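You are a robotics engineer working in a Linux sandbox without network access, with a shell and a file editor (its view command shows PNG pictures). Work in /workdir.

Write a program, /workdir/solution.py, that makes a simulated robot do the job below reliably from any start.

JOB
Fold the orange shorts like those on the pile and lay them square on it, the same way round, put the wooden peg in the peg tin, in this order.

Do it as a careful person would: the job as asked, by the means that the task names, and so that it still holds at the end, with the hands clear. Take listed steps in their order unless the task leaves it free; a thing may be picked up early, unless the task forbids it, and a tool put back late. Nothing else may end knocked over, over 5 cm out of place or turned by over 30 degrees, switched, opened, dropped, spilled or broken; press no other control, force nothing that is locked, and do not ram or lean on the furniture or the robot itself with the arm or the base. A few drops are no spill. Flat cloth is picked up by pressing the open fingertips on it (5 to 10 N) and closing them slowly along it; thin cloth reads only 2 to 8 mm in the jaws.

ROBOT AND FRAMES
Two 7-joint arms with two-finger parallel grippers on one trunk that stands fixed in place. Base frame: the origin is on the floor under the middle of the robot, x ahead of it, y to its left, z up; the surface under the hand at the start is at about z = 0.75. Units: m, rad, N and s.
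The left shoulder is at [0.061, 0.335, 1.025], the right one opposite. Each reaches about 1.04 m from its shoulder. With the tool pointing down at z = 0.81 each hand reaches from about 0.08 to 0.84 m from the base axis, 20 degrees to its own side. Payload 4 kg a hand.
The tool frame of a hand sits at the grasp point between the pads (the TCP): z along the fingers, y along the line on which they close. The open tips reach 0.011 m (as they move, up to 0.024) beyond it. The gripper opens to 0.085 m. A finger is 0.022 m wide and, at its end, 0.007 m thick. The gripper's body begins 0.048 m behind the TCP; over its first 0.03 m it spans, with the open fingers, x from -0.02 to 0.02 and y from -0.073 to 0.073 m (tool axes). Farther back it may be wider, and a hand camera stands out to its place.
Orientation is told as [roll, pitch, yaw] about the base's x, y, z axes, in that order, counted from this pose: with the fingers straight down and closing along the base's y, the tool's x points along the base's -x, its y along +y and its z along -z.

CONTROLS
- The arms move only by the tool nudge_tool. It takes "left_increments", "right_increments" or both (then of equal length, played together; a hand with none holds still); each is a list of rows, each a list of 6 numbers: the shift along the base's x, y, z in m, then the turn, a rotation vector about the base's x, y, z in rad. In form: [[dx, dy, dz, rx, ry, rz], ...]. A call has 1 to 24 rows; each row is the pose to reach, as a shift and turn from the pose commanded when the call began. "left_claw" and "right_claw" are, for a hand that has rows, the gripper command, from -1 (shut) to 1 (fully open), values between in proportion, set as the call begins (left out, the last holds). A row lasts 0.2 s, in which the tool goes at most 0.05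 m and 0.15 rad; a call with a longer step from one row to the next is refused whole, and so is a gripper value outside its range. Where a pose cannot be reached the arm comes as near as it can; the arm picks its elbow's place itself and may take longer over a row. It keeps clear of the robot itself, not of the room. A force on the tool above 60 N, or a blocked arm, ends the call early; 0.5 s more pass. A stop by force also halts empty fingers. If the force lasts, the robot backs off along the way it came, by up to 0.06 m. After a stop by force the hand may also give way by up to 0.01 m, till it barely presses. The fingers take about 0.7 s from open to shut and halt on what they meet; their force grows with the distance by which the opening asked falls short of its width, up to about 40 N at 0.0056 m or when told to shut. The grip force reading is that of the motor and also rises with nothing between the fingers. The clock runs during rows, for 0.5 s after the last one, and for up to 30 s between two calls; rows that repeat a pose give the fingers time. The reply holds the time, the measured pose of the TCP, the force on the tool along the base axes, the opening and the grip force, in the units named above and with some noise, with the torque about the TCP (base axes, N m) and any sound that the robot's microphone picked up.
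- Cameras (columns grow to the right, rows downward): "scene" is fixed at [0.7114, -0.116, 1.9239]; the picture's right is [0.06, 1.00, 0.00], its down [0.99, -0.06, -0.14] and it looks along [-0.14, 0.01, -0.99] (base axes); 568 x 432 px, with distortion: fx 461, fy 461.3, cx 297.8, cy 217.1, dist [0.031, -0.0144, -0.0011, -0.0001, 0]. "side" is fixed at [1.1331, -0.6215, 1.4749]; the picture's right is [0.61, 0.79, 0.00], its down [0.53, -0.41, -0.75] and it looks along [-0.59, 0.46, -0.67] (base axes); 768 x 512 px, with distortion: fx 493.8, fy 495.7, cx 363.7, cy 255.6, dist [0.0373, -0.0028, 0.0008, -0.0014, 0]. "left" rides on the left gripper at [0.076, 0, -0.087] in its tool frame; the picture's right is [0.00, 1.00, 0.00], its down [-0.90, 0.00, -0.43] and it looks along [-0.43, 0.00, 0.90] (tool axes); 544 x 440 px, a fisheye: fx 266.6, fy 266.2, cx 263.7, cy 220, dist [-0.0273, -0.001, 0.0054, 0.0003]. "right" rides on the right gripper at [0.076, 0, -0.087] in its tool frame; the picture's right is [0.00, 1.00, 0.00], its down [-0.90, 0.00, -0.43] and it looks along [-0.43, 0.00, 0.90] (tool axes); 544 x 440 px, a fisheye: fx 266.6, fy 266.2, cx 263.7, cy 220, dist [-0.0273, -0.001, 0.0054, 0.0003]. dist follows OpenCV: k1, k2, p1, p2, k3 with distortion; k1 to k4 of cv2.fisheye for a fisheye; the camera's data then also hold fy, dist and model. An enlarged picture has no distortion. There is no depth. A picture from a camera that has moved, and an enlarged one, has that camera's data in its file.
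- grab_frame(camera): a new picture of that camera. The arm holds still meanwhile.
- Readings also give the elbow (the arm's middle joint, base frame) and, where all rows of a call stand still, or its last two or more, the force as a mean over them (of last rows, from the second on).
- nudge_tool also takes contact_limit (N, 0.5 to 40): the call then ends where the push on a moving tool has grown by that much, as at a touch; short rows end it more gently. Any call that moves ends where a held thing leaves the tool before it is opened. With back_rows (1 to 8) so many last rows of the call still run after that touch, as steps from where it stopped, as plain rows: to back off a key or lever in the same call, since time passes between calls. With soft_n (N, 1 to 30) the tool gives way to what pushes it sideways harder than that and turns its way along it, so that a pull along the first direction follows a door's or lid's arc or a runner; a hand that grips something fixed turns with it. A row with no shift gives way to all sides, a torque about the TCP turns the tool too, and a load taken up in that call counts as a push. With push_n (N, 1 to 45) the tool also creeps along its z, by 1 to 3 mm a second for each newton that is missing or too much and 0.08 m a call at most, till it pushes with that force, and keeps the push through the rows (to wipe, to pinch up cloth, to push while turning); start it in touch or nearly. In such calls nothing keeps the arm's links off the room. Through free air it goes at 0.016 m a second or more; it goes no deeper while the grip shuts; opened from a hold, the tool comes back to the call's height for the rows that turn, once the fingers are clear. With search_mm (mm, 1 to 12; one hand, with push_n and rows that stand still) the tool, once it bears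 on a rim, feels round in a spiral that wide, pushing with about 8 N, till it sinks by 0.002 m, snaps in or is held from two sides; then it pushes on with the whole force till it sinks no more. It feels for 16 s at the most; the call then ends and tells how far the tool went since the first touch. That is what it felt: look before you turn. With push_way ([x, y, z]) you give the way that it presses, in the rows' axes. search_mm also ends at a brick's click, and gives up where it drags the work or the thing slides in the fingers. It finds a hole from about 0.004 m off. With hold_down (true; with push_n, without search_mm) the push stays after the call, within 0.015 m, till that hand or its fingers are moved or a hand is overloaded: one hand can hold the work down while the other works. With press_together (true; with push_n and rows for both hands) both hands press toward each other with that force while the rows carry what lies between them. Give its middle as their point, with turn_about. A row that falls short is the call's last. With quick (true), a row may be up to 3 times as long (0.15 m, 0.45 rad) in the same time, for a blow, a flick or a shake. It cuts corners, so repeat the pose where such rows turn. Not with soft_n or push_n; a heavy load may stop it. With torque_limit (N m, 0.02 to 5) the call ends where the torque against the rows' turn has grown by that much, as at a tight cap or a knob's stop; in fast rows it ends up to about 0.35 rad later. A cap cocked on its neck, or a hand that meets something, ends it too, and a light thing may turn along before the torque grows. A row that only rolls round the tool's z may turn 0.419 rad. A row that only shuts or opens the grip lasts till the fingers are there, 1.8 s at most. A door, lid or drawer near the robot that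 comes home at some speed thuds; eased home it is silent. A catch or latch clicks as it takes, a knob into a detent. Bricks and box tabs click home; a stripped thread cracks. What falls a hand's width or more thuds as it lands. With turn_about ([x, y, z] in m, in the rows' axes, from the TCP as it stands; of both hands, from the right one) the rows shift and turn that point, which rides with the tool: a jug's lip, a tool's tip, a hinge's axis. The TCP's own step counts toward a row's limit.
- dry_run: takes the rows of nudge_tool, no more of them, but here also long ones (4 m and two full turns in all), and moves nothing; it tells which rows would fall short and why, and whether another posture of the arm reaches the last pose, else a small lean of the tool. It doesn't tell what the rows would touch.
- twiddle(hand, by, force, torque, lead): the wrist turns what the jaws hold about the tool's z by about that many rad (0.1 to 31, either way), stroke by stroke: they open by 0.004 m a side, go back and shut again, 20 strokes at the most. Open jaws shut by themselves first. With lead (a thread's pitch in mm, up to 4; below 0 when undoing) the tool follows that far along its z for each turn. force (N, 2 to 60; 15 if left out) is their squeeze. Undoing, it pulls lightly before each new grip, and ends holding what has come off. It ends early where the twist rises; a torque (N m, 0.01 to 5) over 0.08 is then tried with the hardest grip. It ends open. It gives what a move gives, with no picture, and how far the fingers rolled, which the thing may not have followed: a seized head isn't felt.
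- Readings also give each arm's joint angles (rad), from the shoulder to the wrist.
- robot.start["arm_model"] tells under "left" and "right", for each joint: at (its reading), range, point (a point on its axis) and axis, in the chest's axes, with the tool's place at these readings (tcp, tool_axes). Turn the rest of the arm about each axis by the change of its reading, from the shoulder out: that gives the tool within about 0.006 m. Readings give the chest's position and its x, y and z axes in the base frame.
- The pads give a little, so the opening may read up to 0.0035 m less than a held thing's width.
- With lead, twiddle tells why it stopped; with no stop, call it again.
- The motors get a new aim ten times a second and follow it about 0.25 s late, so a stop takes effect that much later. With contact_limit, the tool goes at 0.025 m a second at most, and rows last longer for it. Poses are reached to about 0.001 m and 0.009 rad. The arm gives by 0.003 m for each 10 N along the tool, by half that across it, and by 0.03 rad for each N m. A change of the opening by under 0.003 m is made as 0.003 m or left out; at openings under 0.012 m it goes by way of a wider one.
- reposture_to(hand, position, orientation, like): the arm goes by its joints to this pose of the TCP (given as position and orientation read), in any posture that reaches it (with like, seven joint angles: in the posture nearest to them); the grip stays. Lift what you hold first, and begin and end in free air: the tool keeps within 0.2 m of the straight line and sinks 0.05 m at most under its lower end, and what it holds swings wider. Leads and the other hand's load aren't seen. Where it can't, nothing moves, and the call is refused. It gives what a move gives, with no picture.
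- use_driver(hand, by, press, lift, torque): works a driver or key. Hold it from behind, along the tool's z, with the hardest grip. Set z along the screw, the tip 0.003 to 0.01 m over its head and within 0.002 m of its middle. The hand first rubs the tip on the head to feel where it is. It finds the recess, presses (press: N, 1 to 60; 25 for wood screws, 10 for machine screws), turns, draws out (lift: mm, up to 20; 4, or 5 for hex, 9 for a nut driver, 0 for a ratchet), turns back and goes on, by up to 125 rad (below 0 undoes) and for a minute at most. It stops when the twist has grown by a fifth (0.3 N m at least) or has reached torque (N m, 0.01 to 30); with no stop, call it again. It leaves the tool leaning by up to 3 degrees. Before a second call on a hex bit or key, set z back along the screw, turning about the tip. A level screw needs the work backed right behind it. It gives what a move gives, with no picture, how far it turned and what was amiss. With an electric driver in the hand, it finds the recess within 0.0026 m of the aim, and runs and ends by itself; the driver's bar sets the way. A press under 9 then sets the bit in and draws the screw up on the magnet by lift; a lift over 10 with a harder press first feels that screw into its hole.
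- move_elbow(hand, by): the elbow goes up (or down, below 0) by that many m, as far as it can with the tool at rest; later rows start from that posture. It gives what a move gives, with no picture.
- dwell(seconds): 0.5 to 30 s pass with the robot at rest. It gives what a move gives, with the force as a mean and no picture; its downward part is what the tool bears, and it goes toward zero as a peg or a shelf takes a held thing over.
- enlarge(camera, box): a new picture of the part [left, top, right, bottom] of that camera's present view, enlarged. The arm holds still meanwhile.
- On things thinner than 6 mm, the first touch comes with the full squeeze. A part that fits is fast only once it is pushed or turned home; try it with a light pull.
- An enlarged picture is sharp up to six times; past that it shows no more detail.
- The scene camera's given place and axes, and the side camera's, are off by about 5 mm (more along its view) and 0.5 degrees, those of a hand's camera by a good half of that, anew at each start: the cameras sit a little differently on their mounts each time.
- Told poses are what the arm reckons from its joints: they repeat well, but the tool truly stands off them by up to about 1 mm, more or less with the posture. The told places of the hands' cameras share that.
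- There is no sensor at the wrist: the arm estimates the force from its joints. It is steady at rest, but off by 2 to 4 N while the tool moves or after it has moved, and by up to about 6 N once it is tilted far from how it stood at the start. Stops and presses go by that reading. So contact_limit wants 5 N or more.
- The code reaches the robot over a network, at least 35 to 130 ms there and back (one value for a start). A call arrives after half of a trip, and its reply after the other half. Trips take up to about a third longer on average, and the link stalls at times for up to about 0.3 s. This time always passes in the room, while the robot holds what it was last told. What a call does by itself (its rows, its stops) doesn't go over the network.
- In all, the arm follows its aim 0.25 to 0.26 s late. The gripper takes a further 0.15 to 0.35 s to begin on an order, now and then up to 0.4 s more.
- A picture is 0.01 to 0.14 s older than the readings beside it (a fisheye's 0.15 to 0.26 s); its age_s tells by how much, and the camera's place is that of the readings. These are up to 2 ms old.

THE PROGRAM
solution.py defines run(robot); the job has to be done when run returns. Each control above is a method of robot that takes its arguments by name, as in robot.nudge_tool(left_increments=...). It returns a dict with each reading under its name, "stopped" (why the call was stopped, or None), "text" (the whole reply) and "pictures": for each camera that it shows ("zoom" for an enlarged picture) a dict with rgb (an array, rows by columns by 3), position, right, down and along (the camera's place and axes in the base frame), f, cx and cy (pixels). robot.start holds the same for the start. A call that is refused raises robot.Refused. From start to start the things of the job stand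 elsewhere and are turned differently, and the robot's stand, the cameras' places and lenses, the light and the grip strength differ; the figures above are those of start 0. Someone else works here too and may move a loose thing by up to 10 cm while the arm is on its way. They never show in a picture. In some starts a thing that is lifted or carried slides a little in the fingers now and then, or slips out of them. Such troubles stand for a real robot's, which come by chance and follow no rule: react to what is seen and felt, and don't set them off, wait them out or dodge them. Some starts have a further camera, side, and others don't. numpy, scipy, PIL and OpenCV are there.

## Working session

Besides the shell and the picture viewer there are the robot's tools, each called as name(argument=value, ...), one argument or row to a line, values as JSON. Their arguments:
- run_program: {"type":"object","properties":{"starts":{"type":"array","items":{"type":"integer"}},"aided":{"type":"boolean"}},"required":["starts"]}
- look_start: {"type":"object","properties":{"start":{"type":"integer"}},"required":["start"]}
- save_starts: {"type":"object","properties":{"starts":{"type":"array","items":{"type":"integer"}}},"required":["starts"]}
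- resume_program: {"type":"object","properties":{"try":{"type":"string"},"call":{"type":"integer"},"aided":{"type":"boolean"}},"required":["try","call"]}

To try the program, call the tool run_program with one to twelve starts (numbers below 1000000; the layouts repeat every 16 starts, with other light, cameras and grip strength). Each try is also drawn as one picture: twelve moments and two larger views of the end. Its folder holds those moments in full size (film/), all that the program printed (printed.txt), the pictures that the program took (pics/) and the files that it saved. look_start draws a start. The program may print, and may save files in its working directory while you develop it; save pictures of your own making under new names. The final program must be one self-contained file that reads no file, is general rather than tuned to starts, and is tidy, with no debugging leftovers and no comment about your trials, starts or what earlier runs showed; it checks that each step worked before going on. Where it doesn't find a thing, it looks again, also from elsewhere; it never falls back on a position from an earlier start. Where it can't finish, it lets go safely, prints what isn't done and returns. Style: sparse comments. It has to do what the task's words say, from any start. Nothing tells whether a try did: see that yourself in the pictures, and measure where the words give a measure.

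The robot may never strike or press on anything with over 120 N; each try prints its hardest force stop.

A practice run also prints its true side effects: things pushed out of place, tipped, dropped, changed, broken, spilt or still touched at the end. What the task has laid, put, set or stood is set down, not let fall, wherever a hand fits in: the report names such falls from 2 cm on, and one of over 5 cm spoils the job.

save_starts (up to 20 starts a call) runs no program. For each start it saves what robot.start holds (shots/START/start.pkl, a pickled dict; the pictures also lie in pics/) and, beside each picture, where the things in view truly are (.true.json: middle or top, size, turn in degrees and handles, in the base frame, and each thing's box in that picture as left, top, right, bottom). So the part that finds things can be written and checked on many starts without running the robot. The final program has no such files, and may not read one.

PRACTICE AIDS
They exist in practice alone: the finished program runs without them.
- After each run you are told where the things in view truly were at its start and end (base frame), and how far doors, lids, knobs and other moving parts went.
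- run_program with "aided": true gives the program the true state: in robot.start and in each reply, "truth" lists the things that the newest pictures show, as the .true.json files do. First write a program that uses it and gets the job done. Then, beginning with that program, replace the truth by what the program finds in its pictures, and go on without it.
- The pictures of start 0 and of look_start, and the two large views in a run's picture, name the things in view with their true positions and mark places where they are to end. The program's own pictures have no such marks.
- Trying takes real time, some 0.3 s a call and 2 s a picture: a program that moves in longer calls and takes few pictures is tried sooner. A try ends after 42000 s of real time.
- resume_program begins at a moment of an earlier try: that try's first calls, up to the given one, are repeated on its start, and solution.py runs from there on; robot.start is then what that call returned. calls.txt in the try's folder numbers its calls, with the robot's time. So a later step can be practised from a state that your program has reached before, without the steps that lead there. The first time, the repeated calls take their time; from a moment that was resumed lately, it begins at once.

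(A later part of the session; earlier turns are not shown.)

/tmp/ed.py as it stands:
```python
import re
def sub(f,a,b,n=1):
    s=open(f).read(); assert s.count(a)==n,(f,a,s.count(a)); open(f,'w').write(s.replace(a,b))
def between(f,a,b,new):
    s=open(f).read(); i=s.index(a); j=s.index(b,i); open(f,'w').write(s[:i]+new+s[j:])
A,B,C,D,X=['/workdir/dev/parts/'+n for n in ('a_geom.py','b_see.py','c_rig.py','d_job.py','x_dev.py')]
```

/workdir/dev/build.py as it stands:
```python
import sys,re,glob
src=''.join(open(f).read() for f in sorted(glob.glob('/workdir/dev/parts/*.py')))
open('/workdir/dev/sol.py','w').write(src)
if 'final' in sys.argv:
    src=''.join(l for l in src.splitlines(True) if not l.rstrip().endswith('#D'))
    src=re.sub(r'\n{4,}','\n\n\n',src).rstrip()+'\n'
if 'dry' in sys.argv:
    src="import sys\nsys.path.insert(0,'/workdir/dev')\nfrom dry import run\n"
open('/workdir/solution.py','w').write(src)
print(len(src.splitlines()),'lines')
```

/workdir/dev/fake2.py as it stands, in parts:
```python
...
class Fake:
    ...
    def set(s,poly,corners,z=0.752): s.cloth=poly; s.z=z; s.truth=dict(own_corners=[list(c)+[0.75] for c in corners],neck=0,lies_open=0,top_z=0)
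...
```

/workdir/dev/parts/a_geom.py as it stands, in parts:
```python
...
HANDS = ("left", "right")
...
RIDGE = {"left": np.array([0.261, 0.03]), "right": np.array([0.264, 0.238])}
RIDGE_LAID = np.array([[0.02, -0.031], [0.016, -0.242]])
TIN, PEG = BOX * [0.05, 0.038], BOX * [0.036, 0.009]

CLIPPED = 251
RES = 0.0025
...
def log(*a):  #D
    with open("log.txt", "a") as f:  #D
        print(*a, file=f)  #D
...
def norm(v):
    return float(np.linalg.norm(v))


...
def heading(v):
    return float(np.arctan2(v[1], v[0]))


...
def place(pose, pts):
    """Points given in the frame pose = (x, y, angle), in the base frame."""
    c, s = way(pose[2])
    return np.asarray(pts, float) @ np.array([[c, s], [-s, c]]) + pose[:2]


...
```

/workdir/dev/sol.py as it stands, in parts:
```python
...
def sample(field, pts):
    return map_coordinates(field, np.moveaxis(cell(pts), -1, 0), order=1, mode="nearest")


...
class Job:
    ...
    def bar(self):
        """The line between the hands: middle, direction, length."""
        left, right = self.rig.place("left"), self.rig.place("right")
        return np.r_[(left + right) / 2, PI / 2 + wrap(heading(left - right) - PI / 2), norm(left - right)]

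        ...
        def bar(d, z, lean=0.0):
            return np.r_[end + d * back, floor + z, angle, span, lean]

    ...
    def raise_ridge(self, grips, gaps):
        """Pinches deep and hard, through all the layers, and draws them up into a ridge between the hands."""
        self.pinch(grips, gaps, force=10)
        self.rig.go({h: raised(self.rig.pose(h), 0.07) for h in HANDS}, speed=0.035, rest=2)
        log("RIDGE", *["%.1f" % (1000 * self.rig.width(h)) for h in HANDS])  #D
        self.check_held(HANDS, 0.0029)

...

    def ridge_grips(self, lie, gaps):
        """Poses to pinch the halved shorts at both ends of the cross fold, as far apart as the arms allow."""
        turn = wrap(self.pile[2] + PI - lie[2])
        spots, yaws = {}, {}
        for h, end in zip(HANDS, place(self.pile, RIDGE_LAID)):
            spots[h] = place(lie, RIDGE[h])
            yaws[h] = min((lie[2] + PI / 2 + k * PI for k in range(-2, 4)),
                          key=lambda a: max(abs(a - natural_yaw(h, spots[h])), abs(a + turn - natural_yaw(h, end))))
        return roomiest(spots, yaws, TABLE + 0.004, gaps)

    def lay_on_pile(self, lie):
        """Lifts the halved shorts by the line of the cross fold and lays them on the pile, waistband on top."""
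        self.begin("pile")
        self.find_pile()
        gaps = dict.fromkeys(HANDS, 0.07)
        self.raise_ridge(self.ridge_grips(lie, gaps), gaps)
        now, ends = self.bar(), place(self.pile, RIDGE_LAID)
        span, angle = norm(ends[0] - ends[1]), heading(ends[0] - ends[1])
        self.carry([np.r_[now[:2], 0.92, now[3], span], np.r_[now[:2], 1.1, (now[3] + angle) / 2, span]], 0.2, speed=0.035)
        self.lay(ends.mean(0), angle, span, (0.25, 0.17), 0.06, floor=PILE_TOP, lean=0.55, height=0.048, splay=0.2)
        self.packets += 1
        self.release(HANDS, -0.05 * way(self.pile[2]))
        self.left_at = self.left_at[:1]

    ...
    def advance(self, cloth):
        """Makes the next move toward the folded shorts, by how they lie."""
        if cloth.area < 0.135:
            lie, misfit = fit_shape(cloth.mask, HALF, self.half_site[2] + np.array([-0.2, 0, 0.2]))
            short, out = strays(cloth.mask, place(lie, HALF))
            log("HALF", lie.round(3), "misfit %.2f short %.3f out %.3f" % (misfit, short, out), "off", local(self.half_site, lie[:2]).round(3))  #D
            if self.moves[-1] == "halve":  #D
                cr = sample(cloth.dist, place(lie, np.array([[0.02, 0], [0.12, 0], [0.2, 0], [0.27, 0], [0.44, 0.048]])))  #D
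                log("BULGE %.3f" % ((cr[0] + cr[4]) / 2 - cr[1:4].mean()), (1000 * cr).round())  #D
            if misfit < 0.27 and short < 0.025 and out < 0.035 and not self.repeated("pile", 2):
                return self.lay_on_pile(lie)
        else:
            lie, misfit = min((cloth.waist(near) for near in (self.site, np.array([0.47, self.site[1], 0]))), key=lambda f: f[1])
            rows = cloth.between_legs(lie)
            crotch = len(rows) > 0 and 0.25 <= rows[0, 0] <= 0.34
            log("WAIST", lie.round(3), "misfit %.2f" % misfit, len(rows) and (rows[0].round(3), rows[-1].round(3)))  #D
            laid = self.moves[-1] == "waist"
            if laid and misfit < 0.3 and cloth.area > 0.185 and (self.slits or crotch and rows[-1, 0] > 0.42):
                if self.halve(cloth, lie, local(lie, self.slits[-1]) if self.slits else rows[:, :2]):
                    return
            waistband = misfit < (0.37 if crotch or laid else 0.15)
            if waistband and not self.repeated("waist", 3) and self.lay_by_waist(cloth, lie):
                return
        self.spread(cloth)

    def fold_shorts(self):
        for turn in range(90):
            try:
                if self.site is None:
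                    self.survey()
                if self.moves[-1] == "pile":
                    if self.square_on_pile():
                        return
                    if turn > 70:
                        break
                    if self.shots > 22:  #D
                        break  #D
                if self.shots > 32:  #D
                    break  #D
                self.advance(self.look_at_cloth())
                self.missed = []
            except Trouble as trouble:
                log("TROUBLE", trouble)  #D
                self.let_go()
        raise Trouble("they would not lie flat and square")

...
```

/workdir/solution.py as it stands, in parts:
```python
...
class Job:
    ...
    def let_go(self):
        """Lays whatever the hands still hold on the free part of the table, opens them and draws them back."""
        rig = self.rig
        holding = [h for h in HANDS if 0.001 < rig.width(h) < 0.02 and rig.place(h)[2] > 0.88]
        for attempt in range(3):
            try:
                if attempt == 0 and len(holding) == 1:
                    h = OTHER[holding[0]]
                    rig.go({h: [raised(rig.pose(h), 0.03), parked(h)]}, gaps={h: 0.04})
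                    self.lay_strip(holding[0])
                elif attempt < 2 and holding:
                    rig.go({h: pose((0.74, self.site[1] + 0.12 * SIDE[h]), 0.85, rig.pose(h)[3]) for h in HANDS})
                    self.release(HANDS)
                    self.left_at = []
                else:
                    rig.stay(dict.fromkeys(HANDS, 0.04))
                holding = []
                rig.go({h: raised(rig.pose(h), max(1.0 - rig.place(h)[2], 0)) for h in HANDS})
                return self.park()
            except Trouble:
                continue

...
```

```bash
cd /workdir; cp -r dev/parts dev/parts_033; cat > /tmp/e.py <<'E'
import sys; sys.path.insert(0,'/tmp')
from ed import *
sub(A,'''RIDGE_LAID = np.array([[0.02, -0.031], [0.016, -0.242]])
''','''RIDGE_LAID = np.array([[0.02, -0.031], [0.016, -0.242]])
# How those places give way to a lengthwise fold that bows inward at the crotch, per metre of bow.
BOW_SHIFT = np.array([[0.2, 0.7], [-0.45, 0.7]])
''')
sub(D,'''    def ridge_grips(self, lie, gaps):''','''    def ridge_grips(self, lie, ends, gaps):''')
sub(D,'''zip(HANDS, place(self.pile, RIDGE_LAID)):''','''zip(HANDS, ends):''')
sub(D,'''    def lay_on_pile(self, lie):''','''    def lay_on_pile(self, cloth, lie):''')
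sub(D,'''        gaps = dict.fromkeys(HANDS, 0.07)
        self.raise_ridge(self.ridge_grips(lie, gaps), gaps)
        now, ends = self.bar(), place(self.pile, RIDGE_LAID)
        span, angle = norm(ends[0] - ends[1]), heading(ends[0] - ends[1])
''','''        bow = np.clip(sample(cloth.dist, place(lie, [[0.24, 0], [0.26, 0], [0.275, 0]])).mean(), 0, 0.016)
        ends = place(self.pile, RIDGE_LAID + bow * BOW_SHIFT)
        gaps = dict.fromkeys(HANDS, 0.07)
        self.raise_ridge(self.ridge_grips(lie, ends, gaps), gaps)
        now, span, angle = self.bar(), norm(ends[0] - ends[1]), heading(ends[0] - ends[1])
''')
sub(D,'return self.lay_on_pile(lie)','return self.lay_on_pile(cloth, lie)')
sub(D,'for turn in range(90):','for turn in range(120):')
sub(D,'if turn > 70:','if turn > 95:')
E
python3 /tmp/e.py; grep -n "as trouble" -A2 dev/parts/*.py; grep -n "#D" dev/parts/a_geom.py | head; grep -rn "ridge_grips\|lay_on_pile" dev/*.py | grep -v sol.py | head
```

```text
dev/parts/d_job.py:557:            except Trouble as trouble:
dev/parts/d_job.py-558-                log("TROUBLE", trouble)  #D
dev/parts/d_job.py-559-                self.let_go()
--
dev/parts/d_job.py:600:            except Trouble as trouble:
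dev/parts/d_job.py-601-                log("TROUBLE", trouble)  #D
dev/parts/d_job.py-602-                if 0.007 < rig.width("left") < 0.026:
--
dev/parts/d_job.py:615:        except Trouble as trouble:
dev/parts/d_job.py-616-            print(f"Not done: {lack}: {trouble}.")
dev/parts/d_job.py-617-            job.let_go()
2:import time  #D
3:import pickle  #D
53:def log(*a):  #D
54:    with open("log.txt", "a") as f:  #D
55:        print(*a, file=f)  #D
56:#D
57:#D
dev/exp1.py:81:    def lay_on_pile(s,lie):
dev/exp1.py:84:        grips=s.ridge_grips(lie,gap); s.begin("pile")
dev/exp1.py:98:            if misfit<0.3 and out<0.04: return s.lay_on_pile(lie)
dev/fake2.py:83:    hook('lay_half',lambda j,r,*a:r.set(S.place(j.half_site,S.HALF),[[0,0]]*4)); hook('lay_on_pile',lambda j,r,lie:r.set(S.place(j.pile,S.FOLDED),[[0,0]]*4,0.792)); hook('take_peg'); hook('survey'); hook('look_at_cloth'); hook('spread'); hook('put_peg')
dev/fake3.py:12:hk('close_legs',lambda j,r,*a:F.flat(r,j.site,0.008)); hk('probe'); hk('halve'); hk('lay_on_pile')
dev/solution_009.py:901:    def lay_on_pile(self, lie):
dev/solution_009.py:968:        job.lay_on_pile(lie)
dev/t17.py:20:    j.begin=begin; j.lay_on_pile=lambda lie:begin('pile'); msgs.clear()
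```

```bash
cd /workdir; sed -n 1,200p dev/fake2.py
```

```text
import sys,os,pickle,json,glob,time,numpy as np,cv2
from scipy.spatial.transform import Rotation as Rot
sys.path.insert(0,'/workdir/dev')
import sol as S
PILES={1:(0.312,-0.248,0.341),4:(0.40,-0.15,0.0),6:(0.36,-0.399,0.333),7:(0.496,-0.131,-0.158),8:(0.387,-0.239,0.051),9:(0.346,-0.292,0.228)}
def layout(s):
    th={}
    for f in glob.glob(f'/workdir/shots/{s}/pics/*.true.json'):
        for t in json.load(open(f))['things']:
            if t['name']!='folded shorts' or t['centre'][2]>0.77: th[t['name']]=t
    if s in PILES: pile=np.array(PILES[s])
    else:
        t=th['folded shorts']; a=np.radians(t['yaw']+90); pile=np.r_[np.array(t['centre'][:2])-S.place(np.array([0,0,a]),[0.139,-0.1585]),a]
    return pile,np.r_[(th['peg tin'].get('top') or th['peg tin']['centre'])[:2],np.radians(th['peg tin']['yaw'])],np.r_[th['wooden peg']['centre'][:2],np.radians(th['wooden peg']['yaw'])],th['orange walking shorts']
BOX=np.array([[1,1],[1,-1],[-1,-1],[-1,1]])
class Fake:
    class Refused(Exception): pass
    def __init__(s,i):
        s.start=pickle.load(open(f'/workdir/shots/{i}/start.pkl','rb')); s.st=dict(s.start); s.st['text']=''
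        s.pile,s.tin,s.peg,t=layout(i); s.set(np.array(t['centre'][:2])+0.12*np.array([S.way(a)*(1+0.25*(k%2)) for k,a in enumerate(np.arange(8)*np.pi/4)]),[[0,0]]*4); s.tight=[]; s.span=0.6; s.what=''
    def set(s,poly,corners,z=0.752): s.cloth=poly; s.z=z; s.truth=dict(own_corners=[list(c)+[0.75] for c in corners],neck=0,lies_open=0,top_z=0)
    def nudge_tool(s,**k):
        s.st=dict(s.st); s.st['stopped']=None; P={}
        for h in S.HANDS:
            p0=np.array(s.st[h+'_position']); r0=Rot.from_euler('xyz',s.st[h+'_orientation'])
            rows=np.array(k.get(h+'_increments',[[0]*6]),float); assert len(rows)<=24
            if h+'_increments' in k:
                n=len(rows); assert np.linalg.norm(np.diff(np.r_[[np.zeros(3)],rows[:,:3]],axis=0),axis=1).max()<=0.05
                if 'contact_limit' in k and len(k)==3 and abs(rows[-1,2])<1e-3:
                    d=np.linalg.norm(np.array(s.st0['left'])-s.st0['right']); rows=rows*np.clip((s.span-d)/2/np.linalg.norm(rows[-1,:3]),0,1); s.st['stopped']='force'
            P[h]=[]
            for r in rows:
                s.st[h+'_position']=list(p0+r[:3]); s.st[h+'_orientation']=list((Rot.from_rotvec(r[3:])*r0).as_euler('xyz'))
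                g=S.Rig(s); g.last=s.st; P[h].append(g.pose(h))
            rooms=[S.posture(h,q)[0] for q in P[h]]
            if min(rooms)<0.02: s.tight.append((s.what,h,round(min(rooms),2),P[h][np.argmin(rooms)].round(2).tolist()))
            if h+'_claw' in k: s.st[h+'_gripper_width']=max(0.015 if s.what=='take_peg' else 0.004,(k[h+'_claw']+1)*0.0425)
        s.forward({h:P[h] for h in S.HANDS if h+'_increments' in k},k)
        gaps=[S.arm_gap({h:P[h][min(i,len(P[h])-1)] for h in S.HANDS}) for i in range(0,n,2)]
        if min(gaps)<0.15: s.tight.append((s.what,'gap',round(min(gaps),3)))
        s.st0={h:s.st[h+'_position'] for h in S.HANDS}
        s.st['clock']+=0.5+0.2*n
        return s.st
    def reposture_to(s,hand,position,orientation,like):
        s.st=dict(s.st); s.st[hand+'_position']=position; s.st[hand+'_orientation']=orientation; return s.st
    def forward(s,P,k): pass
    def grab_frame(s,camera): return {}
    def dwell(s,seconds): return s.st
    def enlarge(s,camera,box):
        R=Rot.from_euler('xyz',s.st[camera+'_orientation']).as_matrix()@S.DOWN
        p=np.array(s.st[camera+'_position'])+R@[0.076,0,-0.087]; ax=np.array([[0,1,0],[-0.9028,0,-0.43],[-0.43,0,0.9028]])@R.T
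        c=(np.array([[box[i],box[j]] for i in (0,2) for j in (1,3)])-[263.7,220])/266.5; t=np.linalg.norm(c,axis=1,keepdims=True); c=np.clip(c/t*np.tan(np.minimum(t*(1+.027*t*t),1.4)),-2.14,2.14)
        lo,hi=c.min(0),c.max(0); f=544/(hi-lo).max(); cc=272-f*(lo+hi)/2
        im=np.full((544,544,3),(215,175,120),np.uint8)
        for poly,z,col in [(S.place(s.pile,S.FOLDED),0.782,(110,125,80)),(S.place(s.tin,BOX*(0.05,0.038)),0.778,(60,95,150)),(S.place(s.peg,BOX*(0.036,0.008)),0.757,(250,225,160)),(s.cloth,s.z,(205,120,75))]:
            v=(np.c_[poly,np.full(len(poly),z)]-p)@ax.T; cv2.fillPoly(im,[np.round((v[:,:2]/np.maximum(v[:,2:],0.02)*f+cc)*16).astype(np.int32)],col,cv2.LINE_AA,4)
        im=np.clip(im+np.random.normal(0,1.5,im.shape),0,255).astype(np.uint8)
        return {'pictures':{'zoom':dict(rgb=im,position=p+R@[0.005,-0.003,0],right=ax[0],down=ax[1],along=ax[2],f=f,cx=cc[0],cy=cc[1])},'truth':[s.truth]}
def hook(name,after=None):
    f=getattr(S.Job,name)
    if hasattr(f,'orig'): f=f.orig
    def g(self,*a,**k):
        self.rig.robot.what=name; out=f(self,*a,**k)
        if after: after(self,self.rig.robot,*a)
        return out
    g.orig=f; setattr(S.Job,name,g)
def a_strip(j,r,h):
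    e=j.rig.place(h)[:2]; r.n=getattr(r,'n',0)+1; o=e-[0,(0.64 if r.n>1 else 0.45)*S.SIDE[h]]; m=(e+o)/2
    r.set(np.array([e,m+[0.12,0],o,m-[0.12,0]]),[o,m,e,m]); r.span=0.62
def a_out(j,r,g,c):
    L,R=j.rig.place('left')[:2]+[0.04,0],j.rig.place('right')[:2]+[0.04,0]; r.m=getattr(r,'m',0)+1
    if r.m==1:
        T=R+[-0.43,0.14]; P=np.array([L,R,R+[-0.25,0],T,T+[0.08,0.25],T+[0.26,0.2],L+[-0.2,-0.15]])
        if r.mirror: P[:,1]=L[1]+R[1]-P[:,1]
        r.set(P,[L,T,R,(L+R)/2]); r.span=0.66
    else:
        M=(L+R)/2; r.set(np.array([L,M+[-0.185,0],R,M+[-0.3,-0.245],M+[-0.46,-0.187],M+[-0.46,0.187],M+[-0.3,0.245]]),[L,R,M+[-0.46,-0.187],M+[-0.46,0.187]]); r.span=0.33
def flat(r,lie,v=0.055):
    P=S.WHOLE.copy(); P[7,1]=v; P[9,1]=-v
    c=S.place(lie,P); r.set(c,[c[4],c[8],c[-1],c[0]])
def hooks():
    hook('lay_strip',a_strip); hook('lay_by_ends',a_out); hook('lay_by_waist',lambda j,r,g,c:flat(r,j.site)); hook('close_legs',lambda j,r,*a:flat(r,j.site,0.012)); hook('halve')
    hook('lay_half',lambda j,r,*a:r.set(S.place(j.half_site,S.HALF),[[0,0]]*4)); hook('lay_on_pile',lambda j,r,lie:r.set(S.place(j.pile,S.FOLDED),[[0,0]]*4,0.792)); hook('take_peg'); hook('survey'); hook('look_at_cloth'); hook('spread'); hook('put_peg')
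    hook('set_peg',lambda j,r,z:setattr(r,'peg',r.tin))
if __name__=='__main__':
    hooks(); ims=[]
    for i in map(int,sys.argv[1:]):
        d=f'/tmp/fk/start{i}'; os.makedirs(d,exist_ok=True); os.chdir(d); open('log.txt','w')
        r=Fake(i); r.mirror=i%2; pg=r.peg; t=time.time(); keep=[]; J=S.Job; S.Job=lambda robot:keep.append(J(robot)) or keep[0]; S.run(r); S.Job=J; j=keep[0]
        L=open('log.txt').read().split('\n')
        print(i,'clock %.0f cpu %.0f'%(r.st['clock'],time.time()-t),' | '.join(l[:44] if l.startswith(('SITE','TROUBLE')) else l.split()[1] for l in L if l.startswith(('SITE','TROUBLE','ACT'))))
        for x in r.tight: print('    ',x)
        im=np.full((240,320,3),235,np.uint8); px=lambda P:np.int32((np.array(P)[:,::-1]-[-0.7,0.1])*240)
        for P,c in ((S.place(r.pile,S.FOLDED),(60,140,60)),(S.place(j.site,S.WHOLE),(70,130,230)),(S.place(r.tin,BOX*(0.05,0.038)),(200,80,30)),(S.place(pg,BOX*(0.036,0.009)),(0,0,0))): cv2.fillPoly(im,[px(P)],c)
        cv2.polylines(im,[px(S.place(j.half_site,S.HALF))],True,(0,0,160),2); cv2.putText(im,str(i),(3,14),0,0.5,(0,0,0)); ims.append(im)
    ims+=[ims[0]*0]*(-len(ims)%4); cv2.imwrite('/tmp/sites%s.png'%sys.argv[1],np.vstack([np.hstack(ims[i:i+4]) for i in range(0,len(ims),4)]))
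```

```bash
cd /workdir; cat > /tmp/e.py <<'E'
import sys; sys.path.insert(0,'/tmp')
from ed import *
sub(D,'''            except Trouble as trouble:
                log("TROUBLE", trouble)  #D''','''            except Trouble:
                log("TROUBLE", sys.exc_info()[1])  #D''',2)
sub(A,'import time  #D','import sys, time  #D')
sub('/workdir/dev/fake2.py','lambda j,r,lie:r.set(S.place(j.pile','lambda j,r,*a:r.set(S.place(j.pile')
E
python3 /tmp/e.py; python3 dev/build.py final; diff runs/033_start100/solution.py solution.py; (python3 dev/fake2.py 0 2 3 15 > /tmp/f1.txt 2>&1 &) ; python3 dev/fake2.py 12 9 11 7 2>&1 | tail -20; sleep 20; cat /tmp/f1.txt
```

```text
1223 lines
36a37,38
> # How those places give way to a lengthwise fold that bows inward at the crotch, per metre of bow.
> BOW_SHIFT = np.array([[0.2, 0.7], [-0.45, 0.7]])
1084c1086
<     def ridge_grips(self, lie, gaps):
---
>     def ridge_grips(self, lie, ends, gaps):
1088c1090
<         for h, end in zip(HANDS, place(self.pile, RIDGE_LAID)):
---
>         for h, end in zip(HANDS, ends):
1094c1096
<     def lay_on_pile(self, lie):
---
>     def lay_on_pile(self, cloth, lie):
1097a1100,1101
>         bow = np.clip(sample(cloth.dist, place(lie, [[0.24, 0], [0.26, 0], [0.275, 0]])).mean(), 0, 0.016)
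>         ends = place(self.pile, RIDGE_LAID + bow * BOW_SHIFT)
1099,1101c1103,1104
<         self.raise_ridge(self.ridge_grips(lie, gaps), gaps)
<         now, ends = self.bar(), place(self.pile, RIDGE_LAID)
<         span, angle = norm(ends[0] - ends[1]), heading(ends[0] - ends[1])
---
>         self.raise_ridge(self.ridge_grips(lie, ends, gaps), gaps)
>         now, span, angle = self.bar(), norm(ends[0] - ends[1]), heading(ends[0] - ends[1])
1138c1141
<                 return self.lay_on_pile(lie)
---
>                 return self.lay_on_pile(cloth, lie)
1153c1156
<         for turn in range(90):
---
>         for turn in range(120):
1160c1163
<                     if turn > 70:
---
>                     if turn > 95:
1164c1167
<             except Trouble as trouble:
---
>             except Trouble:
1204c1207
<             except Trouble as trouble:
---
>             except Trouble:
12 clock 204 cpu 9 SITE [ 0.37  -0.06   0.087] cost 0.00100 | SITE2 [ 0.6    0.29  -2.094] cost 0.00000 | strip | strip | ends | ends | waist | wipe | halve | pile
9 clock 202 cpu 9 SITE [0.31 0.06 0.  ] cost 0.00057 | SITE2 [ 0.6    0.35  -2.094] cost 0.00000 | strip | strip | ends | ends | waist | wipe | halve | pile
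11 clock 202 cpu 9 SITE [ 0.325 -0.045  0.   ] cost 0.00006 | SITE2 [ 0.6    0.2   -2.094] cost 0.00000 | strip | strip | ends | ends | waist | wipe | halve | pile
7 clock 204 cpu 9 SITE [0.37  0.06  0.087] cost 0.00468 | SITE2 [ 0.63   0.44  -2.269] cost 0.00016 | strip | strip | ends | ends | waist | wipe | halve | pile
0 clock 200 cpu 9 SITE [ 0.325 -0.     0.   ] cost 0.00015 | SITE2 [ 0.615  0.26  -2.094] cost 0.00000 | strip | strip | ends | ends | waist | wipe | halve | pile
2 clock 200 cpu 9 SITE [ 0.31 -0.    0.  ] cost 0.00012 | SITE2 [ 0.6    0.26  -2.094] cost 0.00000 | strip | strip | ends | ends | waist | wipe | halve | pile
3 clock 200 cpu 9 SITE [0.31  0.105 0.   ] cost 0.00080 | SITE2 [ 0.585  0.395 -2.094] cost 0.00002 | strip | strip | ends | ends | waist | wipe | halve | pile
15 clock 203 cpu 9 SITE [ 0.325 -0.015  0.   ] cost 0.00010 | SITE2 [ 0.6    0.245 -2.094] cost 0.00000 | strip | strip | ends | ends | waist | wipe | halve | pile
```

run_program(
  starts=[111,112,114,115,117,118,119,120,121,122,123,124],
  aided=false,
)

```text
start 111: the program ran to its end; ended at 278 s after 135 calls; force stops 0; side effects: none; picture: runs/034_start111/film.png
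truly, at the start (base frame, m): orange walking shorts middle [0.735, -0.488, 0.778], its own corners (two of the hem, then the upper outer ends) [[0.772, -0.511, 0.751], [0.765, -0.418, 0.751], [0.779, -0.405, 0.794], [0.8, -0.532, 0.76]], the middle of its top edge [0.745, -0.405, 0.801], 22% lying open; wooden peg middle [0.507, 0.272, 0.755], turned 44.0 degrees; peg tin top [0.335, 0.301, 0.754], turned -85.0 degrees; folded shorts middle [0.437, -0.475, 0.774], turned -88.0 degrees; folded shorts middle [0.418, -0.489, 0.758], turned -91.0 degrees; peg tin middle [0.335, 0.301, 0.765], turned -85.0 degrees
truly, at the end (base frame, m): orange walking shorts middle [0.425, -0.451, 0.793], its own corners (two of the hem, then the upper outer ends) [[0.514, -0.614, 0.795], [0.498, -0.612, 0.783], [0.569, -0.492, 0.812], [0.573, -0.482, 0.793]], the middle of its top edge [0.559, -0.311, 0.798], 30% lying open; wooden peg middle [0.334, 0.302, 0.759], turned -84.0 degrees; peg tin top [0.335, 0.301, 0.754], turned -85.0 degrees; peg tin middle [0.335, 0.301, 0.765], turned -85.0 degrees; folded shorts middle [0.437, -0.475, 0.774], turned -88.0 degrees; folded shorts middle [0.418, -0.489, 0.758], turned -91.0 degrees

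start 112: the program ran to its end; ended at 263 s after 134 calls; force stops 0; side effects: none; picture: runs/034_start112/film.png
truly, at the start (base frame, m): orange walking shorts middle [0.82, -0.479, 0.778], its own corners (two of the hem, then the upper outer ends) [[0.859, -0.497, 0.751], [0.842, -0.406, 0.751], [0.854, -0.391, 0.794], [0.89, -0.514, 0.76]], the middle of its top edge [0.82, -0.395, 0.801], 22% lying open; wooden peg middle [0.573, 0.29, 0.755], turned 28.0 degrees; peg tin top [0.43, 0.338, 0.754], turned 90.0 degrees; peg tin middle [0.43, 0.338, 0.765], turned 90.0 degrees; folded shorts middle [0.483, -0.472, 0.774], turned -93.0 degrees; folded shorts middle [0.463, -0.481, 0.758], turned -95.0 degrees
truly, at the end (base frame, m): orange walking shorts middle [0.472, -0.451, 0.793], its own corners (two of the hem, then the upper outer ends) [[0.537, -0.615, 0.791], [0.513, -0.618, 0.792], [0.616, -0.501, 0.806], [0.621, -0.502, 0.792]], the middle of its top edge [0.62, -0.323, 0.797], 30% lying open; wooden peg middle [0.432, 0.336, 0.759], turned 91.0 degrees; peg tin top [0.43, 0.338, 0.754], turned 90.0 degrees; peg tin middle [0.43, 0.338, 0.765], turned 90.0 degrees; folded shorts middle [0.483, -0.472, 0.774], turned -93.0 degrees; folded shorts middle [0.463, -0.481, 0.758], turned -95.0 degrees

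start 114: the program ran to its end; ended at 945 s after 446 calls; force stops 0; side effects: none; picture: runs/034_start114/film.png
truly, at the start (base frame, m): orange walking shorts middle [0.754, -0.431, 0.778], its own corners (two of the hem, then the upper outer ends) [[0.79, -0.455, 0.751], [0.785, -0.362, 0.751], [0.8, -0.349, 0.794], [0.818, -0.476, 0.76]], the middle of its top edge [0.766, -0.349, 0.801], 22% lying open; wooden peg middle [0.521, 0.345, 0.755], turned -44.0 degrees; peg tin top [0.323, 0.295, 0.754], turned -57.0 degrees; peg tin middle [0.323, 0.295, 0.765], turned -57.0 degrees; folded shorts middle [0.422, -0.451, 0.774], turned -89.0 degrees; folded shorts middle [0.404, -0.466, 0.758], turned -91.0 degrees
truly, at the end (base frame, m): orange walking shorts middle [0.413, -0.434, 0.793], its own corners (two of the hem, then the upper outer ends) [[0.48, -0.596, 0.784], [0.498, -0.573, 0.78], [0.566, -0.488, 0.794], [0.558, -0.47, 0.818]], the middle of its top edge [0.55, -0.295, 0.784], 30% lying open; wooden peg middle [0.322, 0.297, 0.759], turned -55.0 degrees; peg tin top [0.323, 0.295, 0.754], turned -57.0 degrees; peg tin middle [0.323, 0.295, 0.765], turned -57.0 degrees; folded shorts middle [0.422, -0.451, 0.774], turned -89.0 degrees; folded shorts middle [0.404, -0.466, 0.758], turned -91.0 degrees

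start 115: the program ran to its end; ended at 363 s after 176 calls; force stops 0; side effects: none; picture: runs/034_start115/film.png
truly, at the start (base frame, m): orange walking shorts middle [0.755, -0.339, 0.778], its own corners (two of the hem, then the upper outer ends) [[0.794, -0.356, 0.751], [0.775, -0.265, 0.751], [0.787, -0.25, 0.794], [0.825, -0.373, 0.76]], the middle of its top edge [0.753, -0.255, 0.801], 22% lying open; wooden peg middle [0.512, 0.465, 0.755], turned -6.0 degrees; peg tin top [0.322, 0.395, 0.754], turned -94.0 degrees; peg tin middle [0.322, 0.395, 0.765], turned -94.0 degrees; folded shorts middle [0.423, -0.332, 0.774], turned -90.0 degrees; folded shorts middle [0.404, -0.345, 0.758], turned -93.0 degrees
truly, at the end (base frame, m): orange walking shorts middle [0.408, -0.317, 0.793], its own corners (two of the hem, then the upper outer ends) [[0.457, -0.443, 0.8], [0.455, -0.488, 0.789], [0.542, -0.37, 0.817], [0.544, -0.353, 0.805]], the middle of its top edge [0.552, -0.189, 0.791], 29% lying open; wooden peg middle [0.321, 0.393, 0.759], turned 85.0 degrees; peg tin top [0.322, 0.395, 0.754], turned -94.0 degrees; peg tin middle [0.322, 0.395, 0.765], turned -94.0 degrees; folded shorts middle [0.423, -0.332, 0.774], turned -90.0 degrees; folded shorts middle [0.404, -0.345, 0.758], turned -93.0 degrees

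start 117: the program ran to its end; ended at 768 s after 374 calls; force stops 0; side effects: none; picture: runs/034_start117/film.png
truly, at the start (base frame, m): orange walking shorts middle [0.757, -0.33, 0.778], its own corners (two of the hem, then the upper outer ends) [[0.791, -0.357, 0.751], [0.794, -0.264, 0.751], [0.81, -0.252, 0.794], [0.816, -0.381, 0.76]], the middle of its top edge [0.776, -0.249, 0.801], 22% lying open; wooden peg middle [0.541, 0.503, 0.755], turned -130.0 degrees; peg tin top [0.299, 0.424, 0.754], turned -113.0 degrees; folded shorts middle [0.428, -0.333, 0.774], turned -91.0 degrees; folded shorts middle [0.409, -0.345, 0.758], turned -94.0 degrees; peg tin middle [0.299, 0.424, 0.765], turned -113.0 degrees
truly, at the end (base frame, m): orange walking shorts middle [0.413, -0.319, 0.793], its own corners (two of the hem, then the upper outer ends) [[0.459, -0.464, 0.785], [0.477, -0.477, 0.792], [0.557, -0.371, 0.794], [0.529, -0.353, 0.79]], the middle of its top edge [0.564, -0.21, 0.807], 30% lying open; wooden peg middle [0.298, 0.423, 0.759], turned -114.0 degrees; peg tin top [0.299, 0.424, 0.754], turned -113.0 degrees; peg tin middle [0.299, 0.424, 0.765], turned -113.0 degrees; folded shorts middle [0.428, -0.333, 0.774], turned -91.0 degrees; folded shorts middle [0.409, -0.345, 0.758], turned -94.0 degrees

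start 118: the program ran to its end; ended at 291 s after 144 calls; force stops 0; side effects: none; picture: runs/034_start118/film.png
truly, at the start (base frame, m): orange walking shorts middle [0.537, -0.124, 0.782], its own corners (two of the hem, then the upper outer ends) [[0.592, -0.144, 0.751], [0.575, -0.015, 0.751], [0.457, -0.003, 0.752], [0.441, -0.154, 0.753]], the middle of its top edge [0.512, -0.047, 0.752], 18% lying open; wooden peg middle [0.587, 0.269, 0.755], turned -84.0 degrees; peg tin top [0.45, 0.227, 0.754], turned -80.0 degrees; peg tin middle [0.45, 0.227, 0.765], turned -80.0 degrees
truly, at the end (base frame, m): orange walking shorts middle [0.512, -0.485, 0.793], its own corners (two of the hem, then the upper outer ends) [[0.626, -0.611, 0.8], [0.622, -0.612, 0.783], [0.663, -0.494, 0.809], [0.668, -0.473, 0.79]], the middle of its top edge [0.598, -0.318, 0.8], 28% lying open; wooden peg middle [0.449, 0.229, 0.759], turned -81.0 degrees; peg tin top [0.45, 0.227, 0.754], turned -80.0 degrees; peg tin middle [0.45, 0.227, 0.765], turned -80.0 degrees; folded shorts middle [0.535, -0.498, 0.774], turned -71.0 degrees; folded shorts middle [0.517, -0.504, 0.758], turned -74.0 degrees

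start 119: the program ran to its end; ended at 306 s after 148 calls; force stops 0; side effects: none; picture: runs/034_start119/film.png
truly, at the start (base frame, m): orange walking shorts middle [0.523, 0.103, 0.782], its own corners (two of the hem, then the upper outer ends) [[0.468, 0.124, 0.751], [0.485, -0.005, 0.751], [0.603, -0.017, 0.752], [0.619, 0.134, 0.753]], the middle of its top edge [0.548, 0.026, 0.752], 18% lying open; wooden peg middle [0.578, 0.468, 0.755], turned 113.0 degrees; peg tin top [0.415, 0.381, 0.754], turned -104.0 degrees; peg tin middle [0.415, 0.381, 0.765], turned -104.0 degrees
truly, at the end (base frame, m): orange walking shorts middle [0.593, -0.282, 0.793], its own corners (two of the hem, then the upper outer ends) [[0.644, -0.449, 0.789], [0.606, -0.457, 0.788], [0.728, -0.338, 0.799], [0.729, -0.36, 0.797]], the middle of its top edge [0.748, -0.175, 0.786], 30% lying open; wooden peg middle [0.415, 0.382, 0.759], turned -103.0 degrees; peg tin top [0.415, 0.381, 0.754], turned -104.0 degrees; peg tin middle [0.415, 0.381, 0.765], turned -104.0 degrees

start 120: the program ran to its end; ended at 520 s after 254 calls; force stops 0; side effects: none; picture: runs/034_start120/film.png
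truly, at the start (base frame, m): orange walking shorts middle [0.473, -0.047, 0.782], its own corners (two of the hem, then the upper outer ends) [[0.418, -0.026, 0.751], [0.435, -0.155, 0.751], [0.553, -0.167, 0.752], [0.569, -0.016, 0.753]], the middle of its top edge [0.498, -0.124, 0.752], 18% lying open; wooden peg middle [0.449, 0.346, 0.755], turned -137.0 degrees; peg tin top [0.337, 0.234, 0.754], turned -95.0 degrees; peg tin middle [0.337, 0.234, 0.765], turned -95.0 degrees
truly, at the end (base frame, m): orange walking shorts middle [0.519, -0.371, 0.793], its own corners (two of the hem, then the upper outer ends) [[0.597, -0.525, 0.783], [0.615, -0.517, 0.784], [0.669, -0.403, 0.801], [0.652, -0.429, 0.799]], the middle of its top edge [0.653, -0.247, 0.819], 31% lying open; wooden peg middle [0.339, 0.233, 0.759], turned 86.0 degrees; peg tin top [0.337, 0.234, 0.754], turned -95.0 degrees; peg tin middle [0.337, 0.234, 0.765], turned -95.0 degrees; folded shorts middle [0.527, -0.39, 0.774], turned -87.0 degrees; folded shorts middle [0.51, -0.403, 0.758], turned -89.0 degrees

start 121: the program ran to its end; ended at 784 s after 386 calls; force stops 0; side effects: none; picture: runs/034_start121/film.png
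truly, at the start (base frame, m): orange walking shorts middle [0.473, 0.003, 0.782], its own corners (two of the hem, then the upper outer ends) [[0.418, 0.024, 0.751], [0.435, -0.105, 0.751], [0.553, -0.117, 0.752], [0.569, 0.034, 0.753]], the middle of its top edge [0.498, -0.074, 0.752], 18% lying open; wooden peg middle [0.519, 0.359, 0.755], turned 131.0 degrees; peg tin top [0.301, 0.343, 0.754], turned -91.0 degrees; peg tin middle [0.301, 0.343, 0.765], turned -91.0 degrees
truly, at the end (base frame, m): orange walking shorts middle [0.491, -0.398, 0.793], its own corners (two of the hem, then the upper outer ends) [[0.599, -0.532, 0.794], [0.597, -0.544, 0.79], [0.634, -0.412, 0.795], [0.638, -0.386, 0.795]], the middle of its top edge [0.593, -0.246, 0.797], 30% lying open; wooden peg middle [0.296, 0.344, 0.759], turned -92.0 degrees; peg tin top [0.301, 0.343, 0.754], turned -91.0 degrees; peg tin middle [0.301, 0.343, 0.765], turned -91.0 degrees; folded shorts middle [0.507, -0.411, 0.774], turned -77.0 degrees; folded shorts middle [0.493, -0.42, 0.758], turned -79.0 degrees

start 122: the program ran to its end; ended at 471 s after 235 calls; force stops 0; side effects: none; picture: runs/034_start122/film.png
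truly, at the start (base frame, m): orange walking shorts middle [0.487, -0.124, 0.782], its own corners (two of the hem, then the upper outer ends) [[0.542, -0.144, 0.751], [0.525, -0.015, 0.751], [0.407, -0.003, 0.752], [0.391, -0.154, 0.753]], the middle of its top edge [0.462, -0.047, 0.752], 18% lying open; wooden peg middle [0.481, 0.279, 0.755], turned 61.0 degrees; peg tin top [0.346, 0.193, 0.754], turned -119.0 degrees; peg tin middle [0.346, 0.193, 0.765], turned -119.0 degrees; folded shorts middle [0.471, -0.492, 0.774], turned -106.0 degrees; folded shorts middle [0.458, -0.488, 0.758], turned -109.0 degrees
truly, at the end (base frame, m): orange walking shorts middle [0.467, -0.475, 0.794], its own corners (two of the hem, then the upper outer ends) [[0.485, -0.646, 0.784], [0.498, -0.642, 0.798], [0.597, -0.541, 0.808], [0.575, -0.547, 0.791]], the middle of its top edge [0.642, -0.399, 0.818], 30% lying open; wooden peg middle [0.346, 0.193, 0.759], turned 60.0 degrees; peg tin top [0.346, 0.193, 0.754], turned -119.0 degrees; peg tin middle [0.346, 0.193, 0.765], turned -119.0 degrees; folded shorts middle [0.471, -0.492, 0.774], turned -106.0 degrees; folded shorts middle [0.458, -0.488, 0.758], turned -109.0 degrees

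start 123: the program ran to its end; ended at 271 s after 134 calls; force stops 0; side effects: none; picture: runs/034_start123/film.png
truly, at the start (base frame, m): orange walking shorts middle [0.764, -0.509, 0.778], its own corners (two of the hem, then the upper outer ends) [[0.802, -0.53, 0.751], [0.791, -0.438, 0.751], [0.805, -0.424, 0.794], [0.831, -0.55, 0.76]], the middle of its top edge [0.771, -0.426, 0.801], 22% lying open; wooden peg middle [0.521, 0.243, 0.755], turned -81.0 degrees; peg tin top [0.362, 0.274, 0.754], turned 89.0 degrees; folded shorts middle [0.432, -0.52, 0.774], turned -86.0 degrees; peg tin middle [0.362, 0.274, 0.765], turned 89.0 degrees; folded shorts middle [0.414, -0.533, 0.758], turned -89.0 degrees
truly, at the end (base frame, m): orange walking shorts middle [0.41, -0.498, 0.793], its own corners (two of the hem, then the upper outer ends) [[0.492, -0.649, 0.785], [0.467, -0.66, 0.795], [0.57, -0.522, 0.795], [0.562, -0.529, 0.796]], the middle of its top edge [0.535, -0.353, 0.793], 30% lying open; wooden peg middle [0.362, 0.275, 0.759], turned -92.0 degrees; peg tin top [0.362, 0.274, 0.754], turned 89.0 degrees; peg tin middle [0.362, 0.274, 0.765], turned 89.0 degrees; folded shorts middle [0.431, -0.52, 0.774], turned -86.0 degrees; folded shorts middle [0.414, -0.533, 0.758], turned -89.0 degrees

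start 124: the program ran to its end; ended at 321 s after 150 calls; force stops 0; side effects: none; picture: runs/034_start124/film.png
truly, at the start (base frame, m): orange walking shorts middle [0.797, -0.472, 0.778], its own corners (two of the hem, then the upper outer ends) [[0.832, -0.498, 0.751], [0.832, -0.405, 0.751], [0.847, -0.392, 0.794], [0.859, -0.52, 0.76]], the middle of its top edge [0.813, -0.39, 0.801], 22% lying open; wooden peg middle [0.495, 0.282, 0.755], turned -28.0 degrees; peg tin top [0.353, 0.233, 0.754], turned -104.0 degrees; peg tin middle [0.353, 0.233, 0.765], turned -104.0 degrees; folded shorts middle [0.483, -0.467, 0.774], turned -89.0 degrees; folded shorts middle [0.464, -0.481, 0.758], turned -92.0 degrees
truly, at the end (base frame, m): orange walking shorts middle [0.471, -0.448, 0.792], its own corners (two of the hem, then the upper outer ends) [[0.557, -0.595, 0.804], [0.531, -0.616, 0.786], [0.609, -0.493, 0.809], [0.609, -0.499, 0.801]], the middle of its top edge [0.616, -0.327, 0.789], 30% lying open; wooden peg middle [0.351, 0.234, 0.759], turned -105.0 degrees; peg tin top [0.353, 0.233, 0.754], turned -104.0 degrees; peg tin middle [0.353, 0.233, 0.765], turned -104.0 degrees; folded shorts middle [0.483, -0.467, 0.774], turned -89.0 degrees; folded shorts middle [0.464, -0.481, 0.758], turned -92.0 degrees
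```

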